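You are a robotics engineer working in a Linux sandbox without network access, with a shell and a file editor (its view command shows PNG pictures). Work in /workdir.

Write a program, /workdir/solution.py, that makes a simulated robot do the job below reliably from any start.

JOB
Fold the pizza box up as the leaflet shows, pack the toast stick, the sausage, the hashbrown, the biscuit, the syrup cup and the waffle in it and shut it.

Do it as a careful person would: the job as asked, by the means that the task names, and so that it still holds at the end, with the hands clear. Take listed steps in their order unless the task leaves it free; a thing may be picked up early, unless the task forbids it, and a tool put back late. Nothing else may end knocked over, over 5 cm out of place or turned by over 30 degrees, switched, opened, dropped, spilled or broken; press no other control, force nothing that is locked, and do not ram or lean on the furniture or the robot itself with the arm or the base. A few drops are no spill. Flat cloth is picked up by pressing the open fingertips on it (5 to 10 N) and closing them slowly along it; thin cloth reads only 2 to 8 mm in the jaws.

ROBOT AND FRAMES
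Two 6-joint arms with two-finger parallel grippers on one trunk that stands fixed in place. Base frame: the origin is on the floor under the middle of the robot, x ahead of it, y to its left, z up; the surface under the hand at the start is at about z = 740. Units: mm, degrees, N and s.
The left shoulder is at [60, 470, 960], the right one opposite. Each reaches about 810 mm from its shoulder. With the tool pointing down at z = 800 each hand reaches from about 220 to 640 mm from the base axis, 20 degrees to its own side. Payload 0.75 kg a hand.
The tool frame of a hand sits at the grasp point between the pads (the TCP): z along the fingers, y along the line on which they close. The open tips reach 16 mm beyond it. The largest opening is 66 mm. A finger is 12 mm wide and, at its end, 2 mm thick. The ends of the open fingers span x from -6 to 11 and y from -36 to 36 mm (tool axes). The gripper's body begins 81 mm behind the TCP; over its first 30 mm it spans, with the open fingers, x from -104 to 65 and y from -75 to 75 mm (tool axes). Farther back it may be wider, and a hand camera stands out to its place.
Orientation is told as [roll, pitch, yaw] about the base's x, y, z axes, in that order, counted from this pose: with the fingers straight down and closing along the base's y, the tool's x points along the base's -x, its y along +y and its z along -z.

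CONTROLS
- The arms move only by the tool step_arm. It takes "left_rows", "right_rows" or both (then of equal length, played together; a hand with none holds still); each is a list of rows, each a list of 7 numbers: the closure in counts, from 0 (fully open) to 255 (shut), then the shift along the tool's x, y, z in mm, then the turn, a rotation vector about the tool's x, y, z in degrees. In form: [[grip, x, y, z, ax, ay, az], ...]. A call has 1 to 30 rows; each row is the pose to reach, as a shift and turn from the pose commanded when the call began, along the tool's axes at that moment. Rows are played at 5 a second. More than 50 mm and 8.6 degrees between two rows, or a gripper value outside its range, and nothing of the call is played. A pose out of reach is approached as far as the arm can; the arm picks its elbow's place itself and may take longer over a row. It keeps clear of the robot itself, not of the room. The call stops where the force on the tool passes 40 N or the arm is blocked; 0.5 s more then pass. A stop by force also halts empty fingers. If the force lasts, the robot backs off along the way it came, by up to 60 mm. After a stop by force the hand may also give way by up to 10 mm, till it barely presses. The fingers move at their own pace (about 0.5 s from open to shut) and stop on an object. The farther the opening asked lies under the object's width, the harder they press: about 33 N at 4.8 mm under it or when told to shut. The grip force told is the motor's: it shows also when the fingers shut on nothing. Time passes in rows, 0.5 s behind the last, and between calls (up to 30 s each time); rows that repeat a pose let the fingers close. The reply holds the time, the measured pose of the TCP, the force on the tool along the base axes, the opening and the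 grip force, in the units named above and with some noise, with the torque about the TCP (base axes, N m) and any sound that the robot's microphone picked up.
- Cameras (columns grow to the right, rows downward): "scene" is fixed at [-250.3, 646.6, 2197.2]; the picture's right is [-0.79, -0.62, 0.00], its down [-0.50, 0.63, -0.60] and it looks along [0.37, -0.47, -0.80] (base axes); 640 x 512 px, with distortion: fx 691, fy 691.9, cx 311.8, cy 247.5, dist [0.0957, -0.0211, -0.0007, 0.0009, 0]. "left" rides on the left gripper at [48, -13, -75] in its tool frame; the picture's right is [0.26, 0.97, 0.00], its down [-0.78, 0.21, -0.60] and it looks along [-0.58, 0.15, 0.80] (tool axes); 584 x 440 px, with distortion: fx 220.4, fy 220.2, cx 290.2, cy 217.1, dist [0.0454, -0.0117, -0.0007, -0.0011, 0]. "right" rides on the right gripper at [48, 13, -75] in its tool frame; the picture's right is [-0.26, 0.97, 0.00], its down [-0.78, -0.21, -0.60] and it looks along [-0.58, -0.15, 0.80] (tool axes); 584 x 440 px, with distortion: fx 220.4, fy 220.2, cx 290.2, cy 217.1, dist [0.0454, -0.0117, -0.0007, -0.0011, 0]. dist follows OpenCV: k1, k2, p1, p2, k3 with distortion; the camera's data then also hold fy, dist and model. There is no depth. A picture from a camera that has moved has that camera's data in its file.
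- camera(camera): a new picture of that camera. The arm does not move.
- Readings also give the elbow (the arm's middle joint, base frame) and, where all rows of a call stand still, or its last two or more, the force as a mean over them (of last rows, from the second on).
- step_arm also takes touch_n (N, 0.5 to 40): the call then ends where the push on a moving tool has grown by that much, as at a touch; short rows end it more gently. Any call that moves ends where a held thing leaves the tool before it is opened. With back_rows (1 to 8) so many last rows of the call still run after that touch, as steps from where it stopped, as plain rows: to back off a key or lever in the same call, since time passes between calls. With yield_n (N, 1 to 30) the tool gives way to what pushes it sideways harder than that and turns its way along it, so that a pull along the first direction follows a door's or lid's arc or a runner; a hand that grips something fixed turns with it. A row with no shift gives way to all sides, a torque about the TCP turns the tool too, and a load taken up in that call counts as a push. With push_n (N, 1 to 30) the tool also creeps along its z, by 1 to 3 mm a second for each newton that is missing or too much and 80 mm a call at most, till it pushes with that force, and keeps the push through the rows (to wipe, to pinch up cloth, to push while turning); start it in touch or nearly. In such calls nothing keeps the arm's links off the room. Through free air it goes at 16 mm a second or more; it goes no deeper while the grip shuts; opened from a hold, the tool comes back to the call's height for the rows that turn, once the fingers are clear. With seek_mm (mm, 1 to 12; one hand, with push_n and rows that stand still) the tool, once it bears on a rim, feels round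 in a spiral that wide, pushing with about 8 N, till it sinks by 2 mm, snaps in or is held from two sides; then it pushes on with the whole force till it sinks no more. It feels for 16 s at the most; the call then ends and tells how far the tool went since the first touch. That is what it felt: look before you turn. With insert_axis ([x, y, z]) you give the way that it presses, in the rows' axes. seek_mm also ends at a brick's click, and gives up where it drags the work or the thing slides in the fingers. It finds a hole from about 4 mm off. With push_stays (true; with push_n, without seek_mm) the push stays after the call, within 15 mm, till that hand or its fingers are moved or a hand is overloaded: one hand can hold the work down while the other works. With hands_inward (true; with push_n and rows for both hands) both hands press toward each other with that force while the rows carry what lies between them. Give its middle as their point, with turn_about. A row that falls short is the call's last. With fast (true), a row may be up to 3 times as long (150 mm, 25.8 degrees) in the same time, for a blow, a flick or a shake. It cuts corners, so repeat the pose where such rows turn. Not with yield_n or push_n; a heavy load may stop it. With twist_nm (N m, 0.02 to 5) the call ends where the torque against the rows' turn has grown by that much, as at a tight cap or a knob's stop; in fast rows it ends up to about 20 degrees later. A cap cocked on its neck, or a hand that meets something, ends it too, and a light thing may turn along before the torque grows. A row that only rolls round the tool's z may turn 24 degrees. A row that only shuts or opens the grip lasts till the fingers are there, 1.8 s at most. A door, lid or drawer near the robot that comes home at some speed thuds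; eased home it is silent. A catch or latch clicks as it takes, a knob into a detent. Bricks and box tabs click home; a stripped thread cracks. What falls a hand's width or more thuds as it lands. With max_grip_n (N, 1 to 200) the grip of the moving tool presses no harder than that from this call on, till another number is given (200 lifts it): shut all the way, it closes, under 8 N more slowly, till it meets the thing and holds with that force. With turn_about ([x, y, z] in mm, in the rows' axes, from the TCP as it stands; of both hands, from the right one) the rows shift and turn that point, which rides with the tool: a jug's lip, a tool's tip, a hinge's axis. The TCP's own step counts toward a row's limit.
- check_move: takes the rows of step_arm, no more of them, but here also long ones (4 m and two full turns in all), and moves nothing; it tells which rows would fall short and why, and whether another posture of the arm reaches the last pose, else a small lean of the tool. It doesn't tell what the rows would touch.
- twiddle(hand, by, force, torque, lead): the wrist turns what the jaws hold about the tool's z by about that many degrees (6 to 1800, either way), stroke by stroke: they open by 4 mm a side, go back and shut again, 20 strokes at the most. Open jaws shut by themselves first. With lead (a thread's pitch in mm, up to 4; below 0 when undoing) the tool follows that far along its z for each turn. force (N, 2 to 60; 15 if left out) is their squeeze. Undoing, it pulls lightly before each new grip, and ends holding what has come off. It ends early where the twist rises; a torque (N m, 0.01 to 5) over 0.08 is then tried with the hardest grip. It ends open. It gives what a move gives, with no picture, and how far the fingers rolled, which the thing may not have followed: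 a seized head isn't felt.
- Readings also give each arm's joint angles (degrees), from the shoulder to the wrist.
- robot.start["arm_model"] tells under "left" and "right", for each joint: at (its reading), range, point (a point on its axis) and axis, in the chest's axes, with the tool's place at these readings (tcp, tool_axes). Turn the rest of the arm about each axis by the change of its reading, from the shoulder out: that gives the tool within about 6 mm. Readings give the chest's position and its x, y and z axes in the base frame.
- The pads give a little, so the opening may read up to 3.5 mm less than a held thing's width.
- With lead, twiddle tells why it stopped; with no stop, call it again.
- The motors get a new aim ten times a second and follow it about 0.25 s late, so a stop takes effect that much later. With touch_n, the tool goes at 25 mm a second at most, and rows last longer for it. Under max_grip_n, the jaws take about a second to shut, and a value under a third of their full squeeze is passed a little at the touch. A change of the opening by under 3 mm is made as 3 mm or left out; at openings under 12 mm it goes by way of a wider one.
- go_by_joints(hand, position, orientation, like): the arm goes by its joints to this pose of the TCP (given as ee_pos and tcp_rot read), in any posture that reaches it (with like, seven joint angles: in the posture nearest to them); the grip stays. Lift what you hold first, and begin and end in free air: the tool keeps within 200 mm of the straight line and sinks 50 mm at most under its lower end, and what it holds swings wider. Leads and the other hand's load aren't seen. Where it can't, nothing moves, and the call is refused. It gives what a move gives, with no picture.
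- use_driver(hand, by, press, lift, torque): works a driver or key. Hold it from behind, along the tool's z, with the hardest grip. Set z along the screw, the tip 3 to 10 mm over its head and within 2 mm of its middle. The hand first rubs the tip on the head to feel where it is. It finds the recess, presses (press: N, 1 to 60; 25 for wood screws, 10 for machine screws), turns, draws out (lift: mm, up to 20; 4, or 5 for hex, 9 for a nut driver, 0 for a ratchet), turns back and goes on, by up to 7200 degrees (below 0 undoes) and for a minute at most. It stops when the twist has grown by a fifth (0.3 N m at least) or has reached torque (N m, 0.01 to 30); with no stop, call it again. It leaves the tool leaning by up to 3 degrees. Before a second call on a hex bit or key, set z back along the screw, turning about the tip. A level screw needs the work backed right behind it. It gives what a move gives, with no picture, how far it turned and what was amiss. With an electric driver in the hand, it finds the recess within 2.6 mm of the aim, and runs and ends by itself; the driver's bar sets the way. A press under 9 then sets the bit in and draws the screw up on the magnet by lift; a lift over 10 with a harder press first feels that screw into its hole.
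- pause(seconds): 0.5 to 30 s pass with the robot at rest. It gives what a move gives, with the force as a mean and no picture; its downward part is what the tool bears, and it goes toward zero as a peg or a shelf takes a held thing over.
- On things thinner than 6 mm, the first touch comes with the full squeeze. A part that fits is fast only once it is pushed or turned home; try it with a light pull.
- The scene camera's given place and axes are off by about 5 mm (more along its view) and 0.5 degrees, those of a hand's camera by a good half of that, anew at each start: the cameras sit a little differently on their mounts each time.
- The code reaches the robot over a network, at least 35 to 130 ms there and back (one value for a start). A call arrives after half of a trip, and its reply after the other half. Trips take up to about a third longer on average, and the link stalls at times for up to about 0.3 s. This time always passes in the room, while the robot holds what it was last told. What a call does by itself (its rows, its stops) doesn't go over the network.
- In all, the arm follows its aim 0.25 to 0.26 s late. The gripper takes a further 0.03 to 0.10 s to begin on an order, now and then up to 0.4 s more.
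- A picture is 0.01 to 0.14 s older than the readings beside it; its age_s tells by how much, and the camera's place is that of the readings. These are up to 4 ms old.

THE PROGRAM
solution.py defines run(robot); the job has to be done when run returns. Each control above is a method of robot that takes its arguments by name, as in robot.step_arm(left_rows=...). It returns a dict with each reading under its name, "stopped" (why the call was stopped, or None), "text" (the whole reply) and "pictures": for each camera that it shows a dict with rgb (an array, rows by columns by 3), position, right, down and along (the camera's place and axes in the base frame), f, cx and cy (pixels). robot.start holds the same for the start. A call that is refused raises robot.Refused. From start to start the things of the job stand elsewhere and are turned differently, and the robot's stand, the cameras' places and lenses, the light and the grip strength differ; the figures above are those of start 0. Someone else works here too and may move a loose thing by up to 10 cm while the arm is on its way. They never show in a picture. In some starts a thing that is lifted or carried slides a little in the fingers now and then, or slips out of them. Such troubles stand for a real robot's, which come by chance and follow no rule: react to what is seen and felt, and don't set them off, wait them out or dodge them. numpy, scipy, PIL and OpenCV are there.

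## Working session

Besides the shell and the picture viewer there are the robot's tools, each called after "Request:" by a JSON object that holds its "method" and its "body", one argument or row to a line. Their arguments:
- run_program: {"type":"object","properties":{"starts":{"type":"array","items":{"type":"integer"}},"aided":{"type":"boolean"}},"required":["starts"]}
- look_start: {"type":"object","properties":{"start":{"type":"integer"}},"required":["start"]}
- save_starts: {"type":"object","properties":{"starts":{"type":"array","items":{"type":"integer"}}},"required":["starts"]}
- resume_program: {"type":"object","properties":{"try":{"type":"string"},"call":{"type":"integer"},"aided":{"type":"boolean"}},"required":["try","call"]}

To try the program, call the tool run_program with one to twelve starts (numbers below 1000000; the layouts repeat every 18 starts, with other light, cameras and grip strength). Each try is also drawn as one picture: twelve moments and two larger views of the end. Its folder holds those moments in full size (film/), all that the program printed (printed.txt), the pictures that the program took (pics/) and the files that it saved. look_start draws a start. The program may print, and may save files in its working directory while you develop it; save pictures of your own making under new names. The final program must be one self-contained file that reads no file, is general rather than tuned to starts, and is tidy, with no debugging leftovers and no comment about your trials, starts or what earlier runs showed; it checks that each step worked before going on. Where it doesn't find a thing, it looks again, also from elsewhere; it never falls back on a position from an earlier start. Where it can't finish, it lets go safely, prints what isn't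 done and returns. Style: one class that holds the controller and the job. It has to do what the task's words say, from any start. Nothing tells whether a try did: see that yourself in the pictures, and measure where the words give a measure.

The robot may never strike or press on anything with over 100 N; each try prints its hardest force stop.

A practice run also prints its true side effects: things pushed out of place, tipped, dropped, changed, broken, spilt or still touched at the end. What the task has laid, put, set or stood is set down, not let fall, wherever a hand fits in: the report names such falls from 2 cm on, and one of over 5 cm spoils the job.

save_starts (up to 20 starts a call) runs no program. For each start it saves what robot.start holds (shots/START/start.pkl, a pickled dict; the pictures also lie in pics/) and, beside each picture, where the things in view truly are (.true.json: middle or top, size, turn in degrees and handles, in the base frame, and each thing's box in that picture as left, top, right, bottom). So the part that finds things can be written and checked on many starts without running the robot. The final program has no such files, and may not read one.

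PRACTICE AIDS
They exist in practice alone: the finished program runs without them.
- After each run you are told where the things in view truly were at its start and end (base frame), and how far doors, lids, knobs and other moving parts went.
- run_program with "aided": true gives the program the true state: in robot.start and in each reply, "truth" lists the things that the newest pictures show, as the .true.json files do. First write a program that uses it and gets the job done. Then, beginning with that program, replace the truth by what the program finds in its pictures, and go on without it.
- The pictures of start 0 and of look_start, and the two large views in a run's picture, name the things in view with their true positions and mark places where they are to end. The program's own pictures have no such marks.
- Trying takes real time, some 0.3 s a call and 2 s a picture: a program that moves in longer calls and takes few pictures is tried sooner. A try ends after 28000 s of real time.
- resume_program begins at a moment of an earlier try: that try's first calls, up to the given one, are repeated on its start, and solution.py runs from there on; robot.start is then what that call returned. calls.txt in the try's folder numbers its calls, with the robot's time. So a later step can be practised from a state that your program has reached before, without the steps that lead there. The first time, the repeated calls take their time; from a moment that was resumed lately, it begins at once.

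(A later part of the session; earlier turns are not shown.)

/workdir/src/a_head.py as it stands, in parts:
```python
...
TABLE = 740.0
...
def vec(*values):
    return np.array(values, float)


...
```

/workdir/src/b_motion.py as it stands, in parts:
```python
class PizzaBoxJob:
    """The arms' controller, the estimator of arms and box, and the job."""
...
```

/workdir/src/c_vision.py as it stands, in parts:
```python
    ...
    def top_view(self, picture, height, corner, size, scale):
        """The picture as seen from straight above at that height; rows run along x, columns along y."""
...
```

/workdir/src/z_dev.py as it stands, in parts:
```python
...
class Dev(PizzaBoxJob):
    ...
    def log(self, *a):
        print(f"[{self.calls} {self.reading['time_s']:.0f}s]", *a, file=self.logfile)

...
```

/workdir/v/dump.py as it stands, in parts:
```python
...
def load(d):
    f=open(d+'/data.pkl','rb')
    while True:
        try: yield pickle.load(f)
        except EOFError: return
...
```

```bash
cd /workdir && cat src/c_vision.py src/d_fold.py
```

```text
    # ------------------------------------------------------------------ seeing

    def shoot(self, name):
        """A new picture, with the joint angles and the mount of the camera that took it."""
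        picture = dict(self.call("camera", camera=name)["pictures"][name], name=name)
        if name in HANDS:
            tip, tool = self.read_pose(name)
            picture["joints"] = self.read_joints(name)
            picture["mount"] = ((picture["position"] - tip) @ tool, tool.T @ camera_axes(picture))
            picture["opening"] = self.reading[name + "_width"]
        return picture

    def camera_pose(self, picture, state=None):
        """The camera's true place and axes."""
        state = self.state if state is None else state
        name = picture["name"]
        if name == "scene":
            return picture["position"] + state[SCENE][:3], turn(state[SCENE][3:]) @ camera_axes(picture)
        tip, tool = forward(name, picture["joints"] + state[JOINTS[name]])
        tool = turn(state[WOBBLE][3:]) @ tool @ turn(state[MOUNT[name]])
        place, axes = picture["mount"]
        return tip + state[WOBBLE][:3] + tool @ (place + self.camera_shift[name]), tool @ axes

    def project(self, picture, points, state=None):
        place, axes = self.camera_pose(picture, state)
        return pixels(picture, (points - place) @ axes)

    def sight_fingers(self, pictures):
        """Finds how a hand's camera sits, from the edges of the open fingers in its pictures."""
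        lines = []
        for s in (-1, 1):
            lines += [((2.5, 33 * s, 0), (-3.5, 33 * s, 0), Z), ((-5.6, 33 * s, -4.7), (-9.6, 33 * s, -57.7), -X),
                      ((6.05, 37.6 * s, -4.7), (10.9, 46.9 * s, -27.7), Y * s)]
        points = np.concatenate([np.linspace(a, b, 8) for a, b, _ in lines])
        ways = np.repeat([unit(vec(*b) - vec(*a)) for a, b, _ in lines], 8, 0)
        outs = np.repeat([out for _, _, out in lines], 8, 0)
        first = pictures[0]
        red = np.mean([cv2.GaussianBlur(p["rgb"][..., 0].astype(np.float32), (0, 0), 0.7) for p in pictures], 0)
        place, axes = first["mount"]
        shift = vec(0, 0, -1.7)

        def seen(offset, at=points):
            return pixels(first, (at - place - offset) @ axes)

        for span in (18, 10, 5, 3):
            spot = seen(shift)
            normal = unit(seen(shift, points + ways) - spot)[:, ::-1] * [-1, 1]
            normal *= np.sign(((seen(shift, points + outs) - spot) * normal).sum(1))[:, None]
            steps = np.arange(-span - 2, span + 2.01, 0.25)
            line = sample(red, spot[:, None] + steps[:, None] * normal[:, None])
            rise = (line[:, 12:-4] - line[:, 4:-12]) / (line[:, :-16] + 30)
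            found = rise.max(1) > 0.25
            target = spot + steps[8:-8][rise.argmax(1), None] * normal
            for _ in range(5):
                miss = ((target - seen(shift)) * normal).sum(1)
                slope = np.stack([((seen(shift + d) - seen(shift)) * normal).sum(1) for d in np.eye(3)], 1)
                weight = found / (1 + (miss / max(0.5, span / 5)) ** 2)
                shift = shift + np.linalg.solve(slope.T @ (slope * weight[:, None]) + np.eye(3) / 50,
                                                slope.T @ (weight * miss) - shift / 50)
        self.camera_shift[first["name"]] = shift

    def top_view(self, picture, height, corner, size, scale):
        """The picture as seen from straight above at that height; rows run along x, columns along y."""
        x, y = np.meshgrid(*(corner[i] + np.arange(0, size[i], scale) for i in (0, 1)), indexing="ij")
        place, axes = self.camera_pose(picture)
        points = (np.stack([x, y, np.full_like(x, height)], -1) - place) @ axes
        spot = pixels(picture, points).astype(np.float32)
        spot[np.hypot(points[..., 0], points[..., 1]) > 1.8 * points[..., 2]] = -9
        return cv2.remap(picture["rgb"], spot[..., 0], spot[..., 1], cv2.INTER_LINEAR)

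    def find_blank(self, picture):
        """Finds the flat blank anywhere on the table; tells how well it matches, from 0 to 1."""
        corner, scale, half = vec(-250, -1150), 5.0, 72
        view = self.top_view(picture, TABLE + CARD, corner, (1400, 2100), scale).astype(np.float32)
        warmth = np.log((view[..., 0] + 8) / (view[..., 2] + 8))
        card = ((warmth < 0.42) & (view[..., 2] > 85)).astype(np.float32)
        wood = ((warmth > 0.55) & (view[..., 0] > 60)).astype(np.float32)
        middle = vec(0, -90, 0)
        best = (-1,)
        for yaw in range(-180, 180, 3):
            shape = np.zeros((2 * half + 1,) * 2, np.uint8)
            for *_, outline in PANELS.values():
                points = (np.c_[outline, np.zeros(len(outline))] - middle) @ turn(Z * yaw).T / scale + half
                cv2.fillPoly(shape, [np.round(points[:, 1::-1]).astype(np.int32)], 1)
            rim = cv2.dilate(shape, np.ones((7, 7))) - shape
            score = cv2.matchTemplate(card - wood, np.float32(shape / shape.sum() - 0.5 * rim / rim.sum()),
                                      cv2.TM_CCORR) / 1.5
            row, column = np.unravel_index(score.argmax(), score.shape)
            best = max(best, (score.max(), yaw, row, column))
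        score, yaw, row, column = best
        self.state[BOX] = [*(corner + (vec(row, column) + half) * scale - (turn(Z * yaw) @ middle)[:2]), yaw]
        self.forget(BOX, [15, 15, 3])
        return score

    def forget(self, where, spread):
        """Widens the doubt about a part of the state."""
        index = np.atleast_1d(np.arange(STATE_SIZE)[where])
        self.covariance[index, index] += np.square(spread)

    def edge_points(self, state, local):
        poses = panel_poses(state)
        points = np.zeros_like(local)
        for name, (rotation, shift) in poses.items():
            mine = EDGE_PANEL == name
            points[mine] = local[mine] @ rotation.T + shift
        return points

    def hidden(self, eye, points):
        """Which of the box's edge points lie behind another of its panels."""
        covered = np.zeros(len(points), bool)
        for name, (rotation, shift) in panel_poses(self.state).items():
            a, b = (eye - shift) @ rotation - Z * CARD / 2, (points - shift) @ rotation - Z * CARD / 2
            crosses = (a[2] * b[:, 2] < 0) & (np.abs(b[:, 2]) > CARD / 2 + 0.5) & (EDGE_PANEL != name)
            outline = np.float32(PANELS[name][3])
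            for i in np.flatnonzero(crosses & ~covered):
                hit = a + (b[i] - a) * a[2] / (a[2] - b[i, 2])
                covered[i] = cv2.pointPolygonTest(outline, (hit[0], hit[1]), True) > -3
        return covered

    @staticmethod
    def tints(picture):
        """The picture's blue, in which card is bright, and its warmth, in which wood is."""
        rgb = cv2.GaussianBlur(picture["rgb"].astype(np.float32), (0, 0), 0.7)
        return rgb[..., 2], np.log((rgb[..., 0] + 8) / (rgb[..., 2] + 8))

    def search(self, picture, reach=28.0, swing=9.0):
        """Moves the box's estimate to where its outline best parts card from wood."""
        blue, warmth = self.tints(picture)
        card, wood = (warmth < 0.42) & (blue > 55), warmth > 0.55
        eye, axes = self.camera_pose(picture)
        points = self.edge_points(self.state, EDGE_PLACE + Z * CARD / 2)
        out = self.edge_points(self.state, EDGE_PLACE + Z * CARD / 2 + EDGE_OUT) - points
        pick = np.flatnonzero(~self.hidden(eye, points))[::2]
        margin = (2.5 + 2 * np.linalg.norm(points - eye, axis=1) / picture["f"])[:, None]
        steps = np.arange(-reach, reach + 0.1, 4.0)
        shifts = np.stack(np.meshgrid(steps, steps, [0.0]), -1).reshape(-1, 1, 3)
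        middle, best = self.at(0, 0, 0), (-1,)
        for yaw in np.arange(-swing, swing + 0.1, 1.5):
            agree = 1
            for mask, side in ((card, -1), (wood, 1)):
                ahead = (((points + side * margin * out)[pick] - middle) @ turn(Z * yaw).T + middle + shifts - eye) @ axes
                spot = np.round(pixels(picture, ahead)).astype(int)
                inside = np.all((spot >= 0) & (spot < mask.shape[::-1]), -1) & (np.hypot(ahead[..., 0], ahead[..., 1]) < 1.9 * ahead[..., 2])
                spot[~inside] = 0
                agree = agree * (mask[spot[..., 1], spot[..., 0]] & inside)
            score = agree.sum(1) * (1 - 0.1 * (np.linalg.norm(shifts[:, 0], axis=1) / reach + abs(yaw) / swing))
            best = max(best, (score.max(), *shifts[score.argmax(), 0, :2], yaw))
        self.state[BOX] += best[1:]

    def observe(self, picture, panels=tuple(PANELS)):
        """Corrects the state by the cut edges of these panels; returns the points that fit."""
        self.state[WOBBLE] = 0
        self.covariance[WOBBLE, :] = self.covariance[:, WOBBLE] = 0
        self.forget(WOBBLE, [0.7, 0.7, 0.7, 0.2, 0.2, 0.2])
        blue, warmth = self.tints(picture)
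        if self.covariance[BOX, BOX][2, 2] > 1:
            self.search(picture)
        prior, trust = self.state.copy(), np.linalg.inv(self.covariance)
        posterior = self.covariance
        for limit in (30, 20, 12, 8, 5, 3, 3):
            eye, axes = self.camera_pose(picture)
            floor = self.edge_points(self.state, EDGE_PLACE)
            up = self.edge_points(self.state, EDGE_PLACE + Z) - floor
            local = EDGE_PLACE + np.outer(((eye - floor) * up).sum(1) > 0, Z * CARD)

            def seen(state, at=local):
                return self.project(picture, self.edge_points(state, at), state)

            spot = seen(self.state)
            normal = unit(seen(self.state, local + EDGE_WAY) - spot)[:, ::-1] * [-1, 1]
            normal *= np.sign(((seen(self.state, local + EDGE_OUT) - spot) * normal).sum(1))[:, None]
            slope = np.stack([((seen(self.state + d) - spot) * normal).sum(1) / 0.01
                              for d in np.eye(STATE_SIZE) * 0.01], 1)
            points = self.edge_points(self.state, local)
            ahead = (points - eye) @ axes
            usable = (np.isin(EDGE_PANEL, panels) & (np.hypot(ahead[:, 0], ahead[:, 1]) < 1.9 * ahead[:, 2])
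                      & np.all((spot > 4) & (spot < vec(*blue.shape[::-1]) - 5), 1) & ~self.hidden(eye, points))
            doubt = np.sqrt(np.einsum("ij,jk,ik->i", slope, self.covariance, slope))
            span = np.minimum(limit, 3 + 3 * doubt)[:, None]
            steps = np.arange(-limit - 4, limit + 4.01, 0.5)
            where = spot[:, None] + steps[:, None] * normal[:, None]
            b, w = sample(blue, where), sample(warmth, where)
            steps = steps[8:-8]
            fall = b[:, 6:-10] - b[:, 10:-6]
            card_to_wood = (w[:, 2:-14] < 0.42) & (b[:, 2:-14] > 55) & (np.maximum(w[:, 13:-3], w[:, 16:]) > w[:, 2:-14] + 0.25)
            score = fall * card_to_wood * (np.abs(steps) <= span) * (1 - 0.3 * (steps / span) ** 2)
            k, i = score[:, 1:-1].argmax(1) + 1, np.arange(len(spot))
            before, peak, after = fall[i, k - 1], fall[i, k], fall[i, k + 1]
            usable &= (score[i, k] > 12) & (peak >= before) & (peak >= after)
            miss = steps[k] + 0.25 * (before - after) / np.minimum(before - 2 * peak + after, -1e-6)
            step = np.zeros(STATE_SIZE)
            for round_ in range(6):
                noise = max(0.5, limit / (3 + 1.5 * round_))
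                weight = usable * 0.2 / noise ** 2 / (1 + ((miss - slope @ step) / noise) ** 2) ** 2
                posterior = np.linalg.inv(slope.T @ (slope * weight[:, None]) + trust)
                step = posterior @ (slope.T @ (weight * miss) - trust @ (self.state - prior))
            self.state = self.state + step
        self.covariance = (posterior + posterior.T) / 2
        return usable & (np.abs(miss - slope @ step) < 1.2)

    # ------------------------------------------------------------------ the box's frame

    def at(self, x, y, z):
        """A point of the box's frame in the base frame."""
        return turn(Z * self.state[BOX][2]) @ vec(x, y, z) + vec(*self.state[BOX][:2], TABLE)

    def way(self, x, y, z):
        return turn(Z * self.state[BOX][2]) @ vec(x, y, z)

    def local(self, point):
        return (point - self.at(0, 0, 0)) @ turn(Z * self.state[BOX][2])

    def tool(self, along, closing):
        """Tool axes with the fingers along one direction of the box's frame, closing along another."""
        z = unit(self.way(*along))
        x = unit(np.cross(self.way(*closing), z))
        return np.array([x, np.cross(z, x), z]).T


    # ------------------------------------------------------------------ folding

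    def opening(self, hand="right"):
        return self.reading[hand + "_width"]

    def fingertips(self, hand, sense):
        """Where the pinning fingertip and the working one are."""
        tip, tool = self.pose(hand)
        half = tool[:, 1] * sense * self.opening(hand) / 2
        return tip - half, tip + half

    @staticmethod
    def spanning(pinning, working, down, sense):
        """The pose and opening with the fingertips at two points and the fingers about along `down`."""
        across = unit(working - pinning)
        along = unit(down - across * (down @ across))
        return ((pinning + working) / 2, np.array([np.cross(across * sense, along), across * sense, along]).T,
                np.linalg.norm(working - pinning))

    def crease(self, name, along):
        """A crease that lies on the table, with the hand's easiest way of standing astride it."""
        parent, (x, y), axis, _ = PANELS[name]
        rotation, shift = panel_poses(self.state)[parent]
        y -= 3.4 * (name == "inner")
        origin = (rotation @ (vec(x, y, 0) + np.abs(axis) * along) + shift) * [1, 1, 0] + Z * TABLE
        options = [Crease(origin, unit(np.cross(Z, rotation @ axis)), sense, tilt)
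                   for sense in (1, -1) for tilt in (0, 10, -10, 18, -18)]
        return min(options, key=lambda crease: abs(crease.tilt) / 3 + self.strain(
            "right", [self.astride(crease, 5, CARD, lean, 50) for lean in (-5, 10, 20, 28, 36, 45)]))

    @staticmethod
    def astride(crease, inset, height, lean, width):
        """The pose with one fingertip that far inside a crease and that high, the other outside it."""
        lean = turn(np.cross(crease.out, Z) * lean)
        across, along = lean @ crease.out, lean @ turn(crease.out * crease.tilt) @ -Z
        side = np.cross(across * crease.sense, along)
        lift = TIP_THICKNESS * max(across[2], 0) + TIP_WIDTH / 2 * abs(side[2])
        return (crease.origin - crease.out * inset + Z * (height + lift) + across * width / 2,
                np.array([side, across * crease.sense, along]).T, width)

    def inset(self, crease):
        """How far inside the crease the pinning fingertip is."""
        return (crease.origin - self.fingertips("right", crease.sense)[0]) @ crease.out

    def touched(self, hand, height):
        """Corrects the hand's joints by a touch at which the tip was reckoned that much too high."""
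        q = self.joints(hand)
        slope = np.zeros(STATE_SIZE)
        slope[JOINTS[hand]] = [(forward(hand, q + d)[0] - forward(hand, q)[0])[2] / 0.01 for d in np.eye(6) * 0.01]
        self.forget(JOINTS[hand], [0, 0.1, 0.1, 0, 0, 0])
        gain = self.covariance @ slope / (slope @ self.covariance @ slope + 0.3 ** 2)
        self.state -= gain * height
        self.covariance -= np.outer(gain, slope @ self.covariance)

    def pin(self, crease, inset):
        """Feels for the table with one fingertip and pins the card with the other; returns the lean at
        which the first just clears the table."""
        low = OPEN * np.sin(np.radians(5))
        self.press("right", self.astride(crease, inset, low, -5, OPEN), 12)
        table = self.fingertips("right", crease.sense)[1][2]
        self.bear("right", [self.astride(crease, inset, CARD, lean, OPEN) for lean in (-2.6, 0)], -Z * PIN)
        card = self.fingertips("right", crease.sense)[0][2]
        self.tell(f"table {table - TABLE:.2f} card {card - table:.2f}")
        return np.degrees((table + 0.2 - card) / (OPEN - 4))

    def pinned(self, crease, inset, steps, push=PIN, pull=0.0, tighter=0.0, speed=7.0):
        """With one fingertip pressed on the card, goes through these leans and openings. A pull inward
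        takes the squeeze off that fingertip, so that it doesn't slide."""
        self.bear("right", [(*self.astride(crease, inset, CARD, lean, width)[:2], width - tighter)
                            for lean, width in steps], -Z * push - crease.out * pull, speed)

    def follow(self, crease, inset):
        """The crease where it lies now that the card has gone along with the pinning fingertip."""
        shift = (self.fingertips("right", crease.sense)[0] + crease.out * inset - crease.origin) * [1, 1, 0]
        self.state[BOX][:2] += (crease.out * (shift @ crease.out))[:2]
        self.force["right"][:2] = self.load["right"][:2]
        return crease._replace(origin=crease.origin + shift)

    def roll(self, crease, inset, level, length, top):
        """The outer fingertip, which holds the panel's edge, lifts it as the hand rolls over the pinning one."""
        held = self.opening()
        angle = np.arccos(min((held - inset) / length, 1))

        def span(lean):
            ahead = angle + np.arcsin(inset / length * np.sin(np.radians(lean)))
            return held + length * (np.cos(ahead) - np.cos(angle)) - inset * (1 - np.cos(np.radians(lean)))

        leans = np.r_[level + 0.6, level + 1.6, level + 3.5] if top < STEEPEST else []
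        self.pinned(crease, inset, [(lean, span(lean)) for lean in np.r_[leans, np.linspace(5, top, 2 + int(top / 8))]],
                    PIN + top / 12, pull=2, tighter=10, speed=60)
        self.peek(f"rolled {top} {span(top):.1f} inset {self.inset(crease):.1f}")
        kept = self.opening() > span(top) - 7
        wide = min(held + 6, OPEN)
        self.pinned(crease, inset, [(top - 5, (self.opening() + wide) / 2), (top - 12, wide), (level, wide)], 13, speed=60)
        return kept

    def pin_again(self, crease, inset):
        """Lifts the pinning fingertip and sets it down that far inside the crease."""
        self.move("right", self.astride(crease, self.inset(crease), 8, -1, self.width["right"]),
                  self.astride(crease, inset, 8, -1, OPEN), speed=8)
        self.settle("right")
        self.press("right", self.astride(crease, inset, CARD, -1, OPEN), PIN)
        self.tell(f"pin again {inset:.1f} {self.inset(crease):.1f}")
        return self.inset(crease)

    def raise_panel(self, name, along, length, hold):
        """Rolls a panel up by its edge till the jaws can shut on it, and holds it leant over for a time."""
        inset = min(OPEN - length - 4, 15)
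        crease = self.crease(name, along)
        tilt, crease = crease.tilt, crease._replace(tilt=0)
        self.move("right", self.astride(crease, inset, 12, -5, OPEN), speed=15)
        self.settle("right")
        level = self.pin(crease, inset)
        inset = self.inset(crease)
        span, rolls, lifted = length + inset, 0, 0
        self.squeeze = 7.0
        while span > inset + 0.3 * length:
            self.pinned(crease, inset, [(level, span)] * 2, pull=2, tighter=10, speed=60)
            self.tell(f"pinch {span:.1f} inset {self.inset(crease):.1f}")
            stalled, span = self.opening() > span - 8, self.opening() - (5 if lifted else 1)
            if stalled:
                if rolls == 7 or rolls == 3 and not lifted:
                    raise Failed("the panel's edge slips off the fingertip")
                rolls += 1
                lifted += self.roll(crease, inset, level, length, STEEPEST if lifted else 25)
                crease = self.follow(crease, inset)._replace(tilt=tilt * (lifted > 0))
                if lifted > 1 and rolls % 2 == 0:
                    inset = self.pin_again(crease, 16)
                    span = inset + 0.85 * length
        crease, self.squeeze = crease._replace(tilt=tilt), 12.0
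        self.pinned(crease, inset, [(level, inset + 8), (20, inset + 4), (STEEPEST + 2, 0.67 * inset + 2)], 13, tighter=6)
        self.peek("leant")
        if self.opening() < 0.8:
            raise Failed("the jaws don't shut on the panel")
        if hold:
            self.call("pause", seconds=hold)
        self.pinned(crease, inset, [(30, inset + 12), (0, inset + 32)], 11, speed=9)
        crease = self.follow(crease, inset)
        self.state[FOLD[name]] = lasting(85 + STEEPEST, hold)
        self.peek("raised")
        return crease

    @staticmethod
    def reaching(inset, angle):
        """The lean and opening that put the outer fingertip on a panel that stands at that angle."""
        a, radius = np.radians(angle), 0.7 * inset
        out = inset + TIP_THICKNESS + radius * np.cos(a) + CARD / 2 * np.sin(a)
        up = radius * np.sin(a) - CARD / 2 * (1 + np.cos(a))
        return np.degrees(np.arctan2(up, out)), np.hypot(out, up) - TIP_THICKNESS

    def flatten(self, name, crease, length, last, hold):
        """Pins the card as far inside a raised panel as the jaws span, and bends the panel over to an angle."""
        widest = min(length + 6, OPEN - length * np.cos(np.radians(self.state[FOLD[name]])) - CARD / 2)
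        inset = min(self.pin_again(crease, widest + 1), widest)
        crease = self.follow(crease, inset)
        sweep = [self.reaching(inset, angle) for angle in np.linspace(85, last, 7)]
        self.squeeze = 25.0
        self.pinned(crease, inset, sweep, PIN + 5, speed=6)
        self.peek(f"swept {last}")
        if hold:
            self.call("pause", seconds=hold)
        self.pinned(crease, inset, sweep[-2::-1] + [(0, OPEN)], 12, speed=9)
        self.state[FOLD[name]] = lasting(last, hold)
        self.peek("back")
        return self.follow(crease, inset)

    def stand_up(self, name, along, length, hold=0.0, over=None):
        """Raises a flat panel and bends it over that far, so that it springs back to about upright."""
        crease = self.crease(name, along)
        self.log("crease", name, crease.sense, crease.tilt)
        self.travel("right", *self.astride(crease, 8, 40, -5, OPEN))
        self.look("hover")
        crease = self.raise_panel(name, along, length, 0 if over else hold)
        if over:
            crease = self.flatten(name, crease, length, over, hold)
        self.move("right", self.astride(crease, self.inset(crease), 8, 0, self.width["right"]),
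                  self.astride(crease, 28, 14, 0, OPEN), self.astride(crease, 28, 90, 0, OPEN), speed=15)
        self.forget(FOLD[name], 4)
        self.forget(BOX, [6, 6, 2])
        self.look("stood")

    def drag(self, *goals):
        """Presses both fingertips on the middle of the flat blank and slides it through these places."""
        start = self.at(0, 0, 0)

        def pose(height, place=start):
            return self.at(0, -85, CARD + height) + (vec(*place[:2], TABLE) - start), from_rpy([0, 0, 0]), OPEN

        self.travel("right", *pose(10))
        self.press("right", pose(0), 10)
        before = self.pose("right")[0]
        for goal in goals:
            way = pose(0, goal)[0] - self.pose("right")[0]
            if np.linalg.norm(way) > 8:
                self.bear("right", [pose(0, goal)], unit(way) * 3.5 - Z * 10, speed=8, rows=7)
        self.state[BOX][:2] += (self.pose("right")[0] - before)[:2]
        self.forget(BOX, [15, 15, 3])
        self.move("right", (self.pose("right")[0] + Z * 10, *pose(0)[1:]), speed=5)

    def retreat(self, hand):
        """Lets go and lifts the hand clear, without digging a fingertip in."""
        self.squeeze = 200.0
        self.aim[hand], self.force[hand], self.effort[hand] = self.joints(hand), np.zeros(3), np.zeros(6)
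        tip, tool = self.pose(hand)
        wide = np.clip(self.opening(hand) + 10, 25, OPEN)
        tip = tip + Z * (3 + (wide - self.opening(hand)) / 2 * abs(tool[2, 1]))
        clear = tip - tool[:, 2] * max(TABLE + 95 - tip[2], 0) / max(-tool[2, 2], 0.7)
        self.move(hand, (tip, tool, wide), speed=6)
        self.move(hand, (clear, tool), speed=20)

    def attempt(self, step, *arguments, tries=4):
        """Does a step; where it goes wrong, lets go, finds the box anew and tries again."""
        for count in range(tries):
            try:
                return step(*arguments)
            except Failed as trouble:
                self.log("RETRY", step.__name__, arguments, trouble)
                for hand in HANDS:
                    if self.pose(hand)[0][2] < TABLE + 90:
                        self.retreat(hand)
                if count == tries - 1:
                    raise
                self.forget(BOX, [10, 10, 4])
                self.look("again")

    def shift(self, side, goal):
        """Takes a side wall between the fingers and slides the box to a pose."""
        s = 1 if side == "far" else -1
        start, goal = self.state[BOX].copy(), vec(*goal)

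        def pose(place, height, sense, width):
            axes = turn(Z * place[2])
            return vec(*place[:2], TABLE + height) + axes @ vec(s * 99, -30, 0), axes @ turn(Z * 90 * sense) @ DOWN, width

        sense = min((1, -1), key=lambda sense: self.strain("right", [pose(p, 28, sense, 0) for p in (start, goal)]))
        self.travel("right", *pose(start, 28, sense, 44))
        self.squeeze = 200.0
        self.grip("right", 0, rows=2)
        if not 0.8 < self.opening() < 5:
            raise Failed("the side wall isn't between the fingers")
        before = self.pose("right")
        self.tell("wall held")
        count = 1 + int(abs(goal[2] - start[2]) / 4)
        self.move("right", *[pose(start + (goal - start) * k / count, 29, sense, 0) for k in range(1, count + 1)], speed=16)
        after = self.pose("right")
        yaw = turn_of(after[1] @ before[1].T)[2]
        self.state[BOX] = [*(after[0] + turn(Z * yaw) @ (self.at(0, 0, 0) - before[0]))[:2], start[2] + yaw]
        self.forget(BOX, [4, 4, 1.5])
        self.tell("shifted")
        self.grip("right", 44, rows=2)
        self.move("right", pose(goal, 110, sense, 44), speed=30)

    def fold_ear(self, side, end):
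        """One fingertip pins the floor near the corner while the hand turns and shuts the ear against it."""
        name = f"{side} {end} ear"
        s, e = (1 if side == "far" else -1), (1 if end == "front" else -1)

        def pose(heading, width, sense, height=0.0, slant=0.0):
            across = self.way(-s * np.sin(np.radians(heading)), e * np.cos(np.radians(heading)), 0.05)
            pinning = self.at(s * 76, e * 66, CARD + height)
            return self.spanning(pinning, pinning + unit(across) * width, self.way(-s * slant, 0, -1), sense)

        sweep = ((-27, 60), (-8, 53), (14, 35), (33, 18), (52, CARD + 2))
        sense = min((1, -1), key=lambda sense: self.strain(
            "right", [pose(heading, width, sense) for heading, width in ((-58, OPEN),) + sweep]))
        self.travel("right", *pose(-58, OPEN, sense, 62))
        self.settle("right")
        self.move("right", pose(-58, OPEN, sense, 8), speed=14)
        self.tell("beside ear")
        self.press("right", pose(-58, OPEN, sense), 15)
        self.tell("pinned")
        self.squeeze = 20.0
        self.bear("right", [pose(heading, width, sense) for heading, width in sweep[:3]], -Z * 15)
        self.peek("ear half")
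        self.bear("right", [pose(heading, width, sense) for heading, width in sweep[3:]], -Z * 15)
        self.peek("ear over")
        self.bear("right", [pose(45, 30, sense), pose(40, OPEN, sense)], -Z * 12, speed=9)
        self.peek("ear free")
        self.move("right", pose(40, OPEN, sense, 10), pose(40, OPEN, sense, 100), speed=25)
        self.state[FOLD[name]] = 70
        self.forget(FOLD[name], 6)
        self.forget(BOX, [6, 6, 2])
```

```bash
cd /workdir && cat src/e_walls.py src/z_dev.py exp/common.py exp/e11.py mk.sh lgs.sh v/film.py
```

```text
    def together(self, *steps, speed=7.0):
        """Moves both hands in step; a step gives, for each hand, a waypoint."""
        tracks = {hand: [(self.aim[hand], self.width[hand], self.force[hand])] for hand in HANDS}
        for step in steps:
            parts = {hand: self.track(hand, [step[hand]], speed, tracks[hand][-1]) for hand in HANDS}
            count = max(map(len, parts.values()))
            for hand in HANDS:
                start = tracks[hand][-1]
                tracks[hand] += self.track(hand, [step[hand]], speed, start, count)
        self.play({hand: track[1:] for hand, track in tracks.items()})

    def outside(self, y, z, lean, width, sense, slant=0.0, x=0.0):
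        """The left hand's pose with its outer fingertip there, leaning out over the front wall and along it."""
        axes = turn(self.way(-lean, 0, 0)) @ turn(self.way(0, -slant, 0))
        across, along = axes @ self.way(0, 1, 0), axes @ -Z
        return (self.at(x, y, z) - across * width / 2,
                np.array([np.cross(across * sense, along), across * sense, along]).T, width)

    def holding_floor(self, ahead=0.0, height=0.0):
        """The right hand's pose with both fingertips on the back of the floor."""
        return self.at(0, ahead - 68, CARD + 1.5 + height), self.tool((0, 0.4, -1), (-1, 0, 0)), 56.0

import pickle, traceback, time
PEEK = True
np.set_printoptions(suppress=True, precision=1, linewidth=220)
NAMES = {"pizza box front wall": "front", "pizza box wall top": "top", "pizza box inner wall": "inner",
         "pizza box back wall": "back", "pizza box lid": "lid", "pizza box lid flap": "flap"}
for a_, b_ in (("left", "far"), ("right", "near")):
    NAMES.update({f"pizza box {a_} side": b_, f"pizza box {a_} front ear": b_ + " front ear",
                  f"pizza box {a_} back ear": b_ + " back ear", f"pizza box {a_} lid wing": b_ + " wing"})
SHORT = {n: "".join(w[0] for w in n.split()).upper() if " " in n else n for n in CREASES}


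def overlay(job, picture, path):
    im = picture["rgb"].copy()
    k = 2
    im = cv2.resize(im, None, fx=k, fy=k, interpolation=cv2.INTER_CUBIC)
    eye, axes = job.camera_pose(picture)
    pts = job.edge_points(job.state, EDGE_PLACE + Z * 1.5)
    ah = (pts - eye) @ axes
    ok = (np.hypot(ah[:, 0], ah[:, 1]) < 1.9 * ah[:, 2]) & ~job.hidden(eye, pts)
    for u in job.project(picture, pts)[ok]:
        if np.abs(u).max() < 2000:
            cv2.circle(im, tuple(np.round((u + .5) * k - .5).astype(int)), 1, (255, 0, 0), -1)
    cv2.imwrite(path, im[..., ::-1])


class Dev(PizzaBoxJob):
    def __init__(self, robot, resume=None):
        super().__init__(robot)
        self.calls, self.truth, self.shots = 0, {}, 0
        if resume:
            marks = [pickle.load(open(path, "rb")) for path in resume]
            self.__dict__.update(min(marks, key=lambda m: abs(m["reading"]["time_s"] - robot.start.get("time_s", 0))
                                     + np.abs(vec(*m["reading"]["right_ee_pos"]) - robot.start.get("right_ee_pos", 0)).sum()))
            self.reading = robot.start if "left_ee_pos" in robot.start else self.reading
        self.robot = robot
        self.take_truth(robot.start)
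        self.logfile = open("log.txt", "w", buffering=1)

    def take_truth(self, reply):
        for t in reply.get("truth", []):
            self.truth[t["name"]] = dict(t, call=self.calls)

    def log(self, *a):
        print(f"[{self.calls} {self.reading['time_s']:.0f}s]", *a, file=self.logfile)

    def call(self, control, **arguments):
        reply = super().call(control, **arguments)
        self.calls += 1
        self.take_truth(reply)
        if control == "step_arm":
            self.datafile = getattr(self, "datafile", None) or open("data.pkl", "wb")
            pickle.dump(({k: v for k, v in reply.items() if k.startswith(("left", "right", "time"))}, arguments, dict(self.command),
                         dict(self.aim), dict(self.force), dict(self.trend), self.state[:12].copy()), self.datafile); self.datafile.flush()
        extra = [l for l in reply["text"].split("\n") if not l.startswith(("left", "right", "chest", "time", "taken", "stops so far"))]
        if extra:
            self.log("NOTE", extra)
        return reply

    def shoot(self, name):
        picture = super().shoot(name)
        self.shots += 1
        pickle.dump((picture, self.state.copy(), self.covariance.copy(), self.camera_shift, dict(self.truth), self.calls),
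                    open(f"shot{self.calls:04d}.pkl", "wb"))
        return picture

    def mark(self, name):
        d = {k: v for k, v in self.__dict__.items() if k not in ("robot", "logfile", "datafile", "send", "hook")}
        pickle.dump(d, open(f"mark_{name}.pkl", "wb"))
        self.log("MARK", name, "call", self.calls)

    def hook(self, *a):
        pass

    def angles(self):
        return {NAMES[n]: t["now"] for n, t in self.truth.items() if n in NAMES and t["call"] == self.calls}

    def true_box(self):
        t = self.truth["pizza box"]
        return vec(*t["centre"][:2], wrap(t["yaw"] - 180))

    def tell(self, label, hand="right"):
        p, r = self.pose(hand)
        t = self.truth.get("pizza box")
        self.log(label, "tip", self.local(p), "err", self.local(p) - self.local(forward(hand, self.aim[hand])[0]),
                 "w", self.reading[hand + "_width"], "gf", self.reading[hand + "_gripper_force"],
                 "F", vec(*self.reading[hand + "_contact_force"]) @ turn(Z * self.state[BOX][2]),
                 "box", t and (*map(int, t["centre"]), int(wrap(t["yaw"] - 180)), t["tilt"]),
                 " ".join(f"{SHORT[n]}={a:.0f}" for n, a in self.angles().items() if abs(a) > 0.7))

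    def peek(self, label, camera="right"):
        if PEEK and not self.angles():
            self.snap(camera, label.replace(" ", "_"))
        self.tell(label)

    def sync(self, camera="scene"):
        """dev: take box pose and folds from the truth"""
        if camera: self.shoot(camera)
        a = self.angles()
        for n, v in a.items():
            self.state[FOLD[n]] = v
        s = self.state.copy(); s[BOX] = self.true_box()
        self.state[BOX] = s[BOX] + vec(0, -3, -0.6)
        self.log("sync", self.state[BOX], {SHORT[n]: round(v) for n, v in a.items() if abs(v) > 1})

    def look(self, label, camera="right", **k):
        p = self.shoot(camera)
        n = self.observe(p, **k).sum()
        overlay(self, p, f"ov_{self.calls:04d}_{label}.png")
        self.log("look", label, n, self.state[BOX], self.true_box(), self.state[WOBBLE],
                 {SHORT[n]: (round(self.state[FOLD[n]]), round(a)) for n, a in self.angles().items() if abs(a) + abs(self.state[FOLD[n]]) > 1})

    def snap(self, camera, name=None):
        picture = self.shoot(camera)
        keep = self.state.copy()
        for n, a in self.angles().items():
            self.state[FOLD[n]] = a
        overlay(self, picture, f"ov_{self.calls:04d}_{name or camera}.png")
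        self.state = keep
        return picture


def run(robot):
    job = Dev(robot, RESUME)
    try:
        experiment(job)
    except Exception:
        job.log(traceback.format_exc())
        print(traceback.format_exc()[-120:])
    job.mark("end")


def slow(j, every=1):
    """dev: log every few rows"""
    def send(batch, send=j.send):
        n = send(batch[:every])
        h = next(iter(batch[0]))
        p, r = j.pose(h); w = j.reading[h + "_width"]; t = j.truth["pizza box"]
        j.log("   row", j.local(p - r[:, 1] * w / 2), j.local(p + r[:, 1] * w / 2), "w", w, "cmd %.1f" % batch[n - 1][h][2], "gf", j.reading[h + "_gripper_force"],
              "F", vec(*j.reading[h + "_contact_force"]) @ turn(Z * j.state[BOX][2]), t["centre"], t["tilt"],
              " ".join(f"{SHORT[n]}={a:.0f}" for n, a in j.angles().items() if abs(a) > 0.7))
        return n
    j.send = send
EDGE=[210,178,230,190,282,194,178,190,166,186,166,274,278,298,274,170,170,278]
BOXES=[(385,-298),(410,-128),(432,-237),(350,-251),(517,-284),(422,-227),(407,-210),(388,-264),(347,-325),(427,-320),(387,-380),(486,-276),(543,-251),(503,-320),(505,-281),(427,-373),(391,-163),(490,-241)]
def startup(j):
    for h in HANDS:
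        j.anchor(h)
    j.play({"left": j.track("left", [(vec(290, 470, 1000), from_rpy([0, 0, 0]))], 45),
            "right": j.track("right", [(vec(270, -640, 1000), from_rpy([0, 0, 0]))], 45)})
    p = j.shoot("scene")
    j.log("blank", j.find_blank(p), j.observe(p).sum(), j.state[BOX], j.true_box())
    j.layout = int(np.argmin(np.linalg.norm(np.array(BOXES) - j.state[BOX][:2], axis=1)))
    pics = []
    for (x, y, z), along, yaw in (((-20, -300, 130), (0, 0, -1), 10), ((-20, -200, 130), (0, -.3, -1), 80), ((-50, -60, 130), (.3, 0, -1), 0),
                                  ((0, -60, 130), (0, .3, -1), -70), ((-90, -120, 70), (0, 0, -1), 90)):
        j.travel("right", j.at(x, y, z), j.tool(along, turn(Z * yaw) @ Y), height=0)
        pics.append(j.shoot("right"))
    j.sight_fingers(pics)
    for p in pics:
        j.log("obs", j.observe(p).sum(), j.state[JOINTS["right"]], j.state[BOX], j.true_box(), j.state[WOBBLE])
    j.log(j.camera_shift)
    j.mark("cal")

def sides(j):
    x, y, _ = j.state[BOX]
    goal = max(EDGE[j.layout] + 172, 425), min(y, -320)
    if np.hypot(goal[0] - x, goal[1] - y) > 15:
        j.attempt(j.drag, (x, goal[1]), goal)
        j.log("dragged", j.state[BOX], j.true_box())
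    j.mark("dragged")
    j.attempt(j.stand_up, "near", -20, 53.2)
    j.mark("first")
    j.shift("near", (max(EDGE[j.layout] + 105, 370), goal[1], -4))
    j.look("shifted")
    j.mark("shifted")
    j.attempt(j.stand_up, "far", -20, 53.2)
    j.mark("sides")

def survey_left(j):
    d = unit((j.at(0, 100, 0) - SHOULDER["left"]) * [1, 1, 0])
    far = np.linalg.norm((j.at(0, 100, 0) - SHOULDER["left"])[:2])
    pics = []
    for back, side, lean, yaw, h in ((150, 0, 10, 0, 170), (110, 40, 30, 60, 150), (110, -60, 30, -60, 150), (50, 0, 38, -95, 130), (50, 0, 38, 95, 130)):
        r = min(far - back, 560 + 3.3 * lean)
        tip = (SHOULDER["left"] + d * r + np.cross(Z, d) * side) * [1, 1, 0] + Z * (TABLE + h)
        tool = turn(np.cross(d, Z) * lean) @ turn(Z * (np.degrees(np.arctan2(d[1], d[0])) + yaw)) @ DOWN
        j.travel("left", tip, tool, height=0)
        pics.append(j.shoot("left"))
    j.sight_fingers(pics)
    for p in pics:
        j.log("obs", j.observe(p).sum(), j.state[JOINTS["left"]], j.state[BOX], j.true_box(), j.state[WOBBLE])
    overlay(j, pics[1], "ov_cal1.png"); overlay(j, pics[4], "ov_cal4.png")
    j.log(j.camera_shift)
def experiment(j):
    startup(j)
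    j.stand_up("near", 65, 53.2, 15, 140 if j.layout % 2 else None)
    j.mark("near")
    j.stand_up("far", 65, 53.2, 15, 140 if j.layout % 2 else None)
    j.mark("sides")
#!/bin/bash
# usage: mk.sh experiment.py [resume mark files...]
cd /workdir
e=$1; shift
R="["; for m in "$@"; do R="$R'/workdir/$m',"; done; R="$R]"
{ cat src/[a-x]_*.py; echo; echo "RESUME = $R"; cat src/z_dev.py; echo; cat exp/common.py; echo; cat exp/$e; } > solution.py
python3 -m py_compile solution.py
for m in "$@"; do python3 -c "
import pickle;print('$m: resume at call',pickle.load(open('$m','rb'))['calls'])"; done
date
#!/bin/bash
# logs of the newest runs; $1 = grep pattern, $2 = width, $3 = how many run numbers
cd /workdir; date
for n in $(ls runs | cut -c1-3 | uniq | tail -${3:-1}); do
for d in runs/${n}_*; do echo "== $d"; grep -v -e '^ ' -e ' obs ' -e "'left': array" -e ' blank ' $d/log.txt | grep -E "${1:-.}" | sed -E 's/ +/ /g; s/\[ /[/g; s/ ?tip \[[^]]*\]//; s/, 74[12],/,/; s/, 0\)/)/; s/the commanded pose.*//' | cut -c1-${2:-200}; done; done
import sys,glob,cv2,numpy as np
# usage: film.py run-prefix  -> v/a.png from overlays or film frames; args: files substrings
d=sorted(glob.glob('/workdir/runs/'+(sys.argv[1] if sys.argv[1]!='.' else '')+'*'))[-1]
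fs=[]
for k in sys.argv[2:]:
    fs+=sorted(glob.glob(f'{d}/*{k}*.png')+glob.glob(f'{d}/film/*{k}*.png')+glob.glob(f'{d}/pics/*{k}*.png'))
print(fs)
ims=[cv2.resize(cv2.imread(f),(720,545)) for f in fs]
while len(ims)%2 and len(ims)>1: ims.append(ims[0]*0)
cv2.imwrite('/workdir/v/a.png',np.vstack([np.hstack(ims[k:k+2]) for k in range(0,len(ims),2)]))
```

View /workdir/start0/pics/000_scene.png

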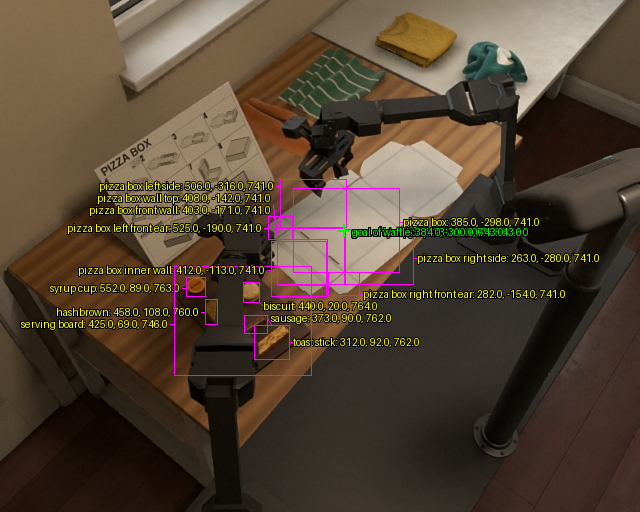

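```bash
cd /workdir && sed -n '/^def experiment/,$p' runs/034_start8/solution.py; ls v; ls runs | tail -30; python3 - <<'E'
import json,glob
d=json.load(open(glob.glob('shots/2/pics/*scene.true.json')[0]))
for t in (d if isinstance(d,list) else d['things']): print({k:v for k,v in t.items() if k!='box'})
E
```

```text
def experiment(j):
    def arc(r, a):
        return 101.5 + r * np.cos(np.radians(a)), 1.5 + r * np.sin(np.radians(a))
    sense = 1
    j.travel("right", *j.holding_floor(0, 12))
    j.settle("right")
    j.press("right", j.holding_floor(), 18)
    held = j.pose("right")[0] - j.at(0, 0, 0)
    def go(label, *waypoints, speed=4, tries=1):
        for k in range(tries):
            j.state[BOX][:2] = (j.pose("right")[0] - held)[:2]
            j.move("left", *[j.outside(*w[:4], sense, w[4]) for w in waypoints[-1 if k else 0:]], speed=speed)
            j.tell(label, "left")
            if j.strive("left") < 2: break
    j.travel("left", *j.outside(190, 45, 33, OPEN, sense))
    j.settle("left")
    j.move("left", j.outside(166, 7, 33, OPEN, sense), speed=12)
    j.settle("left")
    j.press("left", j.outside(163, 1.2, 33, OPEN, sense), 6)
    j.bear("left", [j.outside(153, 1.2, 33, OPEN, sense)], -Z * 4, speed=3)
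    j.tell("touch", "left")
    for r, a in ((51, 3), (50.5, 8), (49, 16), (47, 30), (46, 45), (46, 60), (46, 72), (46, 82)):
        go("up", (*arc(r, a), 33 + 9 * (a / 90) ** 2, OPEN, 20 * a / 88))
    go("top", (102, 47, 42, OPEN, 20), tries=3)
    j.snap("right", "up_r")
    j.mark("up")
    j.squeeze = 20.0
    go("in", (102, 47, 42, 46, 20))
    go("over", (103, 36, 35, 45, 20))
    go("over", (103, 26, 28, 42, 20))
    go("over", (103, 25, 22, 34, 22), tries=2)
    j.snap("right", "over_r")
    j.mark("over")
a.png
dump.py
film.py
geo.py
lay.py
lay2.py
map.py
mosaic.png
res.pkl
scenes0.png
scenes1.png
scenes2.png
t1.py
t2.py
t3.py
t4.py
t5.py
t6.py
t7.py
t8.py
tops.py
tops2.py
tq.py
tq2.py
025_start12
025_start15
026_start12
027_start1
027_start12
027_start8
028_start8
029_start8
030_start8
031_start8
032_start8
033_start8
034_start8
035_start12
035_start8
036_start8
037_start12
037_start8
038_start12
038_start8
039_start0
039_start12
039_start9
040_start0
040_start9
041_start0
041_start2
041_start7
041_start9
042_start0
{'name': 'pizza box', 'centre': [432.0, -237.0, 741.0], 'size': [193.0, 203.0, 3.0], 'yaw': 166.0, 'tilt': 0, 'foot_top_z': [740.0, 743.0]}
{'name': 'toast stick', 'centre': [558.0, 60.0, 762.0], 'size': [99.0, 27.0, 20.0], 'yaw': 71.0, 'tilt': 0, 'foot_top_z': [752.0, 772.0]}
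{'name': 'pizza box inside', 'top': [432.0, -238.0, 743.0], 'size': [166.0, 166.0], 'yaw': 166.0}
{'name': 'sausage', 'centre': [499.0, 72.0, 762.0], 'size': [85.0, 20.0, 20.0], 'yaw': 66.0, 'tilt': 0, 'foot_top_z': [752.0, 772.0]}
{'name': 'hashbrown', 'centre': [412.0, 68.0, 760.0], 'size': [80.0, 48.0, 17.0], 'yaw': 157.0, 'tilt': 0, 'foot_top_z': [752.0, 769.0]}
{'name': 'biscuit', 'centre': [444.0, 152.0, 764.0], 'size': [51.0, 51.0, 24.0], 'yaw': 69.0, 'tilt': 0, 'foot_top_z': [752.0, 776.0]}
{'name': 'syrup cup', 'centre': [323.0, 102.0, 763.0], 'size': [46.0, 46.0, 22.0], 'yaw': 69.0, 'tilt': 0, 'foot_top_z': [752.0, 774.0]}
{'name': 'waffle', 'centre': [362.0, 183.0, 760.0], 'size': [55.0, 55.0, 17.0], 'yaw': 72.0, 'tilt': 0, 'foot_top_z': [752.0, 769.0]}
{'name': 'pizza box right front ear', 'centre': [343.0, -83.0, 741.0], 'handles': [[353.0, -62.0, 741.0]], 'moves': 'turns', 'axis': [0.97, -0.24, 0.0], 'pivot': [336.0, -112.0, 741.0], 'now': -0.0, 'shut_open': [90.0, 0.0]}
{'name': 'pizza box right side', 'centre': [313.0, -207.0, 741.0], 'moves': 'turns', 'axis': [0.24, 0.97, 0.0], 'pivot': [339.0, -213.0, 741.0], 'now': 0.0, 'shut_open': [90.0, 0.0]}
{'name': 'pizza box front wall', 'centre': [463.0, -112.0, 741.0], 'moves': 'turns', 'axis': [0.97, -0.24, 0.0], 'pivot': [457.0, -138.0, 741.0], 'now': -0.0, 'shut_open': [90.0, 0.0]}
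{'name': 'pizza box wall top', 'centre': [470.0, -83.0, 741.0], 'moves': 'turns', 'axis': [0.97, -0.24, 0.0], 'pivot': [469.0, -86.0, 741.0], 'now': -0.0, 'shut_open': [90.0, 0.0]}
{'name': 'pizza box inner wall', 'centre': [477.0, -54.0, 741.0], 'handles': [[482.0, -37.0, 741.0]], 'moves': 'turns', 'axis': [0.97, -0.24, 0.0], 'pivot': [471.0, -80.0, 741.0], 'now': 0.0, 'shut_open': [90.0, 0.0]}
{'name': 'serving board', 'centre': [451.0, 101.0, 746.0], 'size': [190.0, 300.0, 12.0], 'yaw': 69.0, 'tilt': 0, 'foot_top_z': [740.0, 752.0]}
{'name': 'pizza box right back ear', 'centre': [282.0, -331.0, 741.0], 'handles': [[281.0, -354.0, 741.0]], 'moves': 'turns', 'axis': [-0.97, 0.24, 0.0], 'pivot': [289.0, -302.0, 741.0], 'now': 0.0, 'shut_open': [90.0, 0.0]}
{'name': 'pizza box left front ear', 'centre': [582.0, -142.0, 741.0], 'handles': [[577.0, -118.0, 741.0]], 'moves': 'turns', 'axis': [0.97, -0.24, 0.0], 'pivot': [576.0, -171.0, 741.0], 'now': -0.0, 'shut_open': [90.0, 0.0]}
```

```bash
cd /workdir && cat v/tops2.py; cat > v/lib.py <<'E'
import glob,pickle,sys,json,types
exec(''.join(open(f).read()+'\n' for f in sorted(glob.glob('/workdir/src/[a-x]_*.py'))))
np.set_printoptions(suppress=True, precision=2, linewidth=200)
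def job_of(start):
    return PizzaBoxJob(types.SimpleNamespace(start=start))
def shot(run, k=0):
    f=sorted(glob.glob(f'/workdir/runs/{run}/shot*.pkl'))[k] if isinstance(k,int) else f'/workdir/runs/{run}/shot{k}.pkl'
    pic,state,cov,shift,truth,calls=pickle.load(open(f,'rb'))
    j=job_of({}); j.state,j.covariance,j.camera_shift=state,cov,shift
    return j,pic,truth
def truth_of(k):
    d=json.load(open(glob.glob(f'/workdir/shots/{k}/pics/*scene.true.json')[0]))
    return {t['name']:t for t in (d if isinstance(d,list) else d['things'])}
E
cat > v/occ.py <<'E'
exec(open('/workdir/v/lib.py').read())
ims=[]
for run in ('041_start0','041_start2','041_start7','041_start9','039_start12','038_start8'):
    try: j,p,t=shot(run)
    except Exception as e: print(run,e); continue
    if p['name']!='scene': print(run,'no scene'); continue
    v=j.top_view(p,TABLE,vec(0,-1000),(900,1600),4.0)
    f=cv2.GaussianBlur(v.astype(np.float32),(0,0),1.0)+8
    u=np.log(f[...,0]/f[...,2]); w=np.log(f[...,0]/f[...,1])
    wood=(u>0.55)&(f[...,0]>68)
    print(run,np.percentile(u[wood],[5,25,50,75,95]),np.percentile(w[wood],[5,25,50,75,95]),np.percentile((w-0.5*u)[wood],[5,25,50,75,95]))
    g=lambda a,lo,hi: cv2.applyColorMap(np.uint8(np.clip((a-lo)/(hi-lo),0,1)*255),cv2.COLORMAP_JET)
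    ims.append(np.hstack([v[::-1,::-1,::-1],g(u,0,1.5)[::-1,::-1],g(w,0,0.9)[::-1,::-1]]))
cv2.imwrite('/workdir/v/a.png',np.vstack(ims))
E
python3 v/occ.py
```

```text
import sys,pickle,glob; sys.path.insert(0,'/workdir')
exec(''.join(open('/workdir/src/'+f).read() for f in('a_head.py','b_motion.py','c_vision.py')))
class Rb: pass
ims=[]
for d in sys.argv[1:]:
    p,state,*_=pickle.load(open(sorted(glob.glob(f'/workdir/runs/{d}/shot*.pkl'))[0],'rb'))
    r=Rb(); r.start={}; j=PizzaBoxJob(r)
    s=2.5
    v=j.top_view(p,740,vec(50,-950),(850,1550),s).copy()
    for x in range(100,900,100): v[int((x-50)/s),::6]=(0,255,255)
    for y in range(-900,600,100): v[::6,int((y+950)/s)]=(0,255,255)
    v=np.ascontiguousarray(v[::-1,::-1]); cv2.putText(v,d,(5,18),0,.6,(255,255,0),2)
    ims.append(v)
cv2.imwrite('v/a.png',np.vstack([np.hstack(ims[k:k+2]) for k in range(0,len(ims),2)])[...,::-1])
041_start0 [0.64 0.76 0.85 1.03 1.27] [0.28 0.34 0.38 0.43 0.58] [-0.11 -0.08 -0.05 -0.04 -0.02]
041_start2 [0.57 0.64 0.78 0.87 1.2 ] [0.26 0.3  0.35 0.38 0.55] [-0.08 -0.06 -0.04 -0.02  0.  ]
041_start7 [0.62 0.75 0.96 1.07 1.29] [0.28 0.36 0.42 0.45 0.59] [-0.11 -0.08 -0.06 -0.03  0.01]
041_start9 [0.64 0.72 0.9  0.96 1.24] [0.31 0.36 0.42 0.44 0.6 ] [-0.06 -0.04 -0.03 -0.    0.04]
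039_start12 [0.59 0.65 0.75 0.84 1.12] [0.26 0.3  0.35 0.37 0.51] [-0.07 -0.05 -0.04 -0.02 -0.01]
038_start8 [0.65 0.78 0.91 0.99 1.28] [0.29 0.35 0.39 0.41 0.58] [-0.1  -0.08 -0.06 -0.05 -0.01]
```

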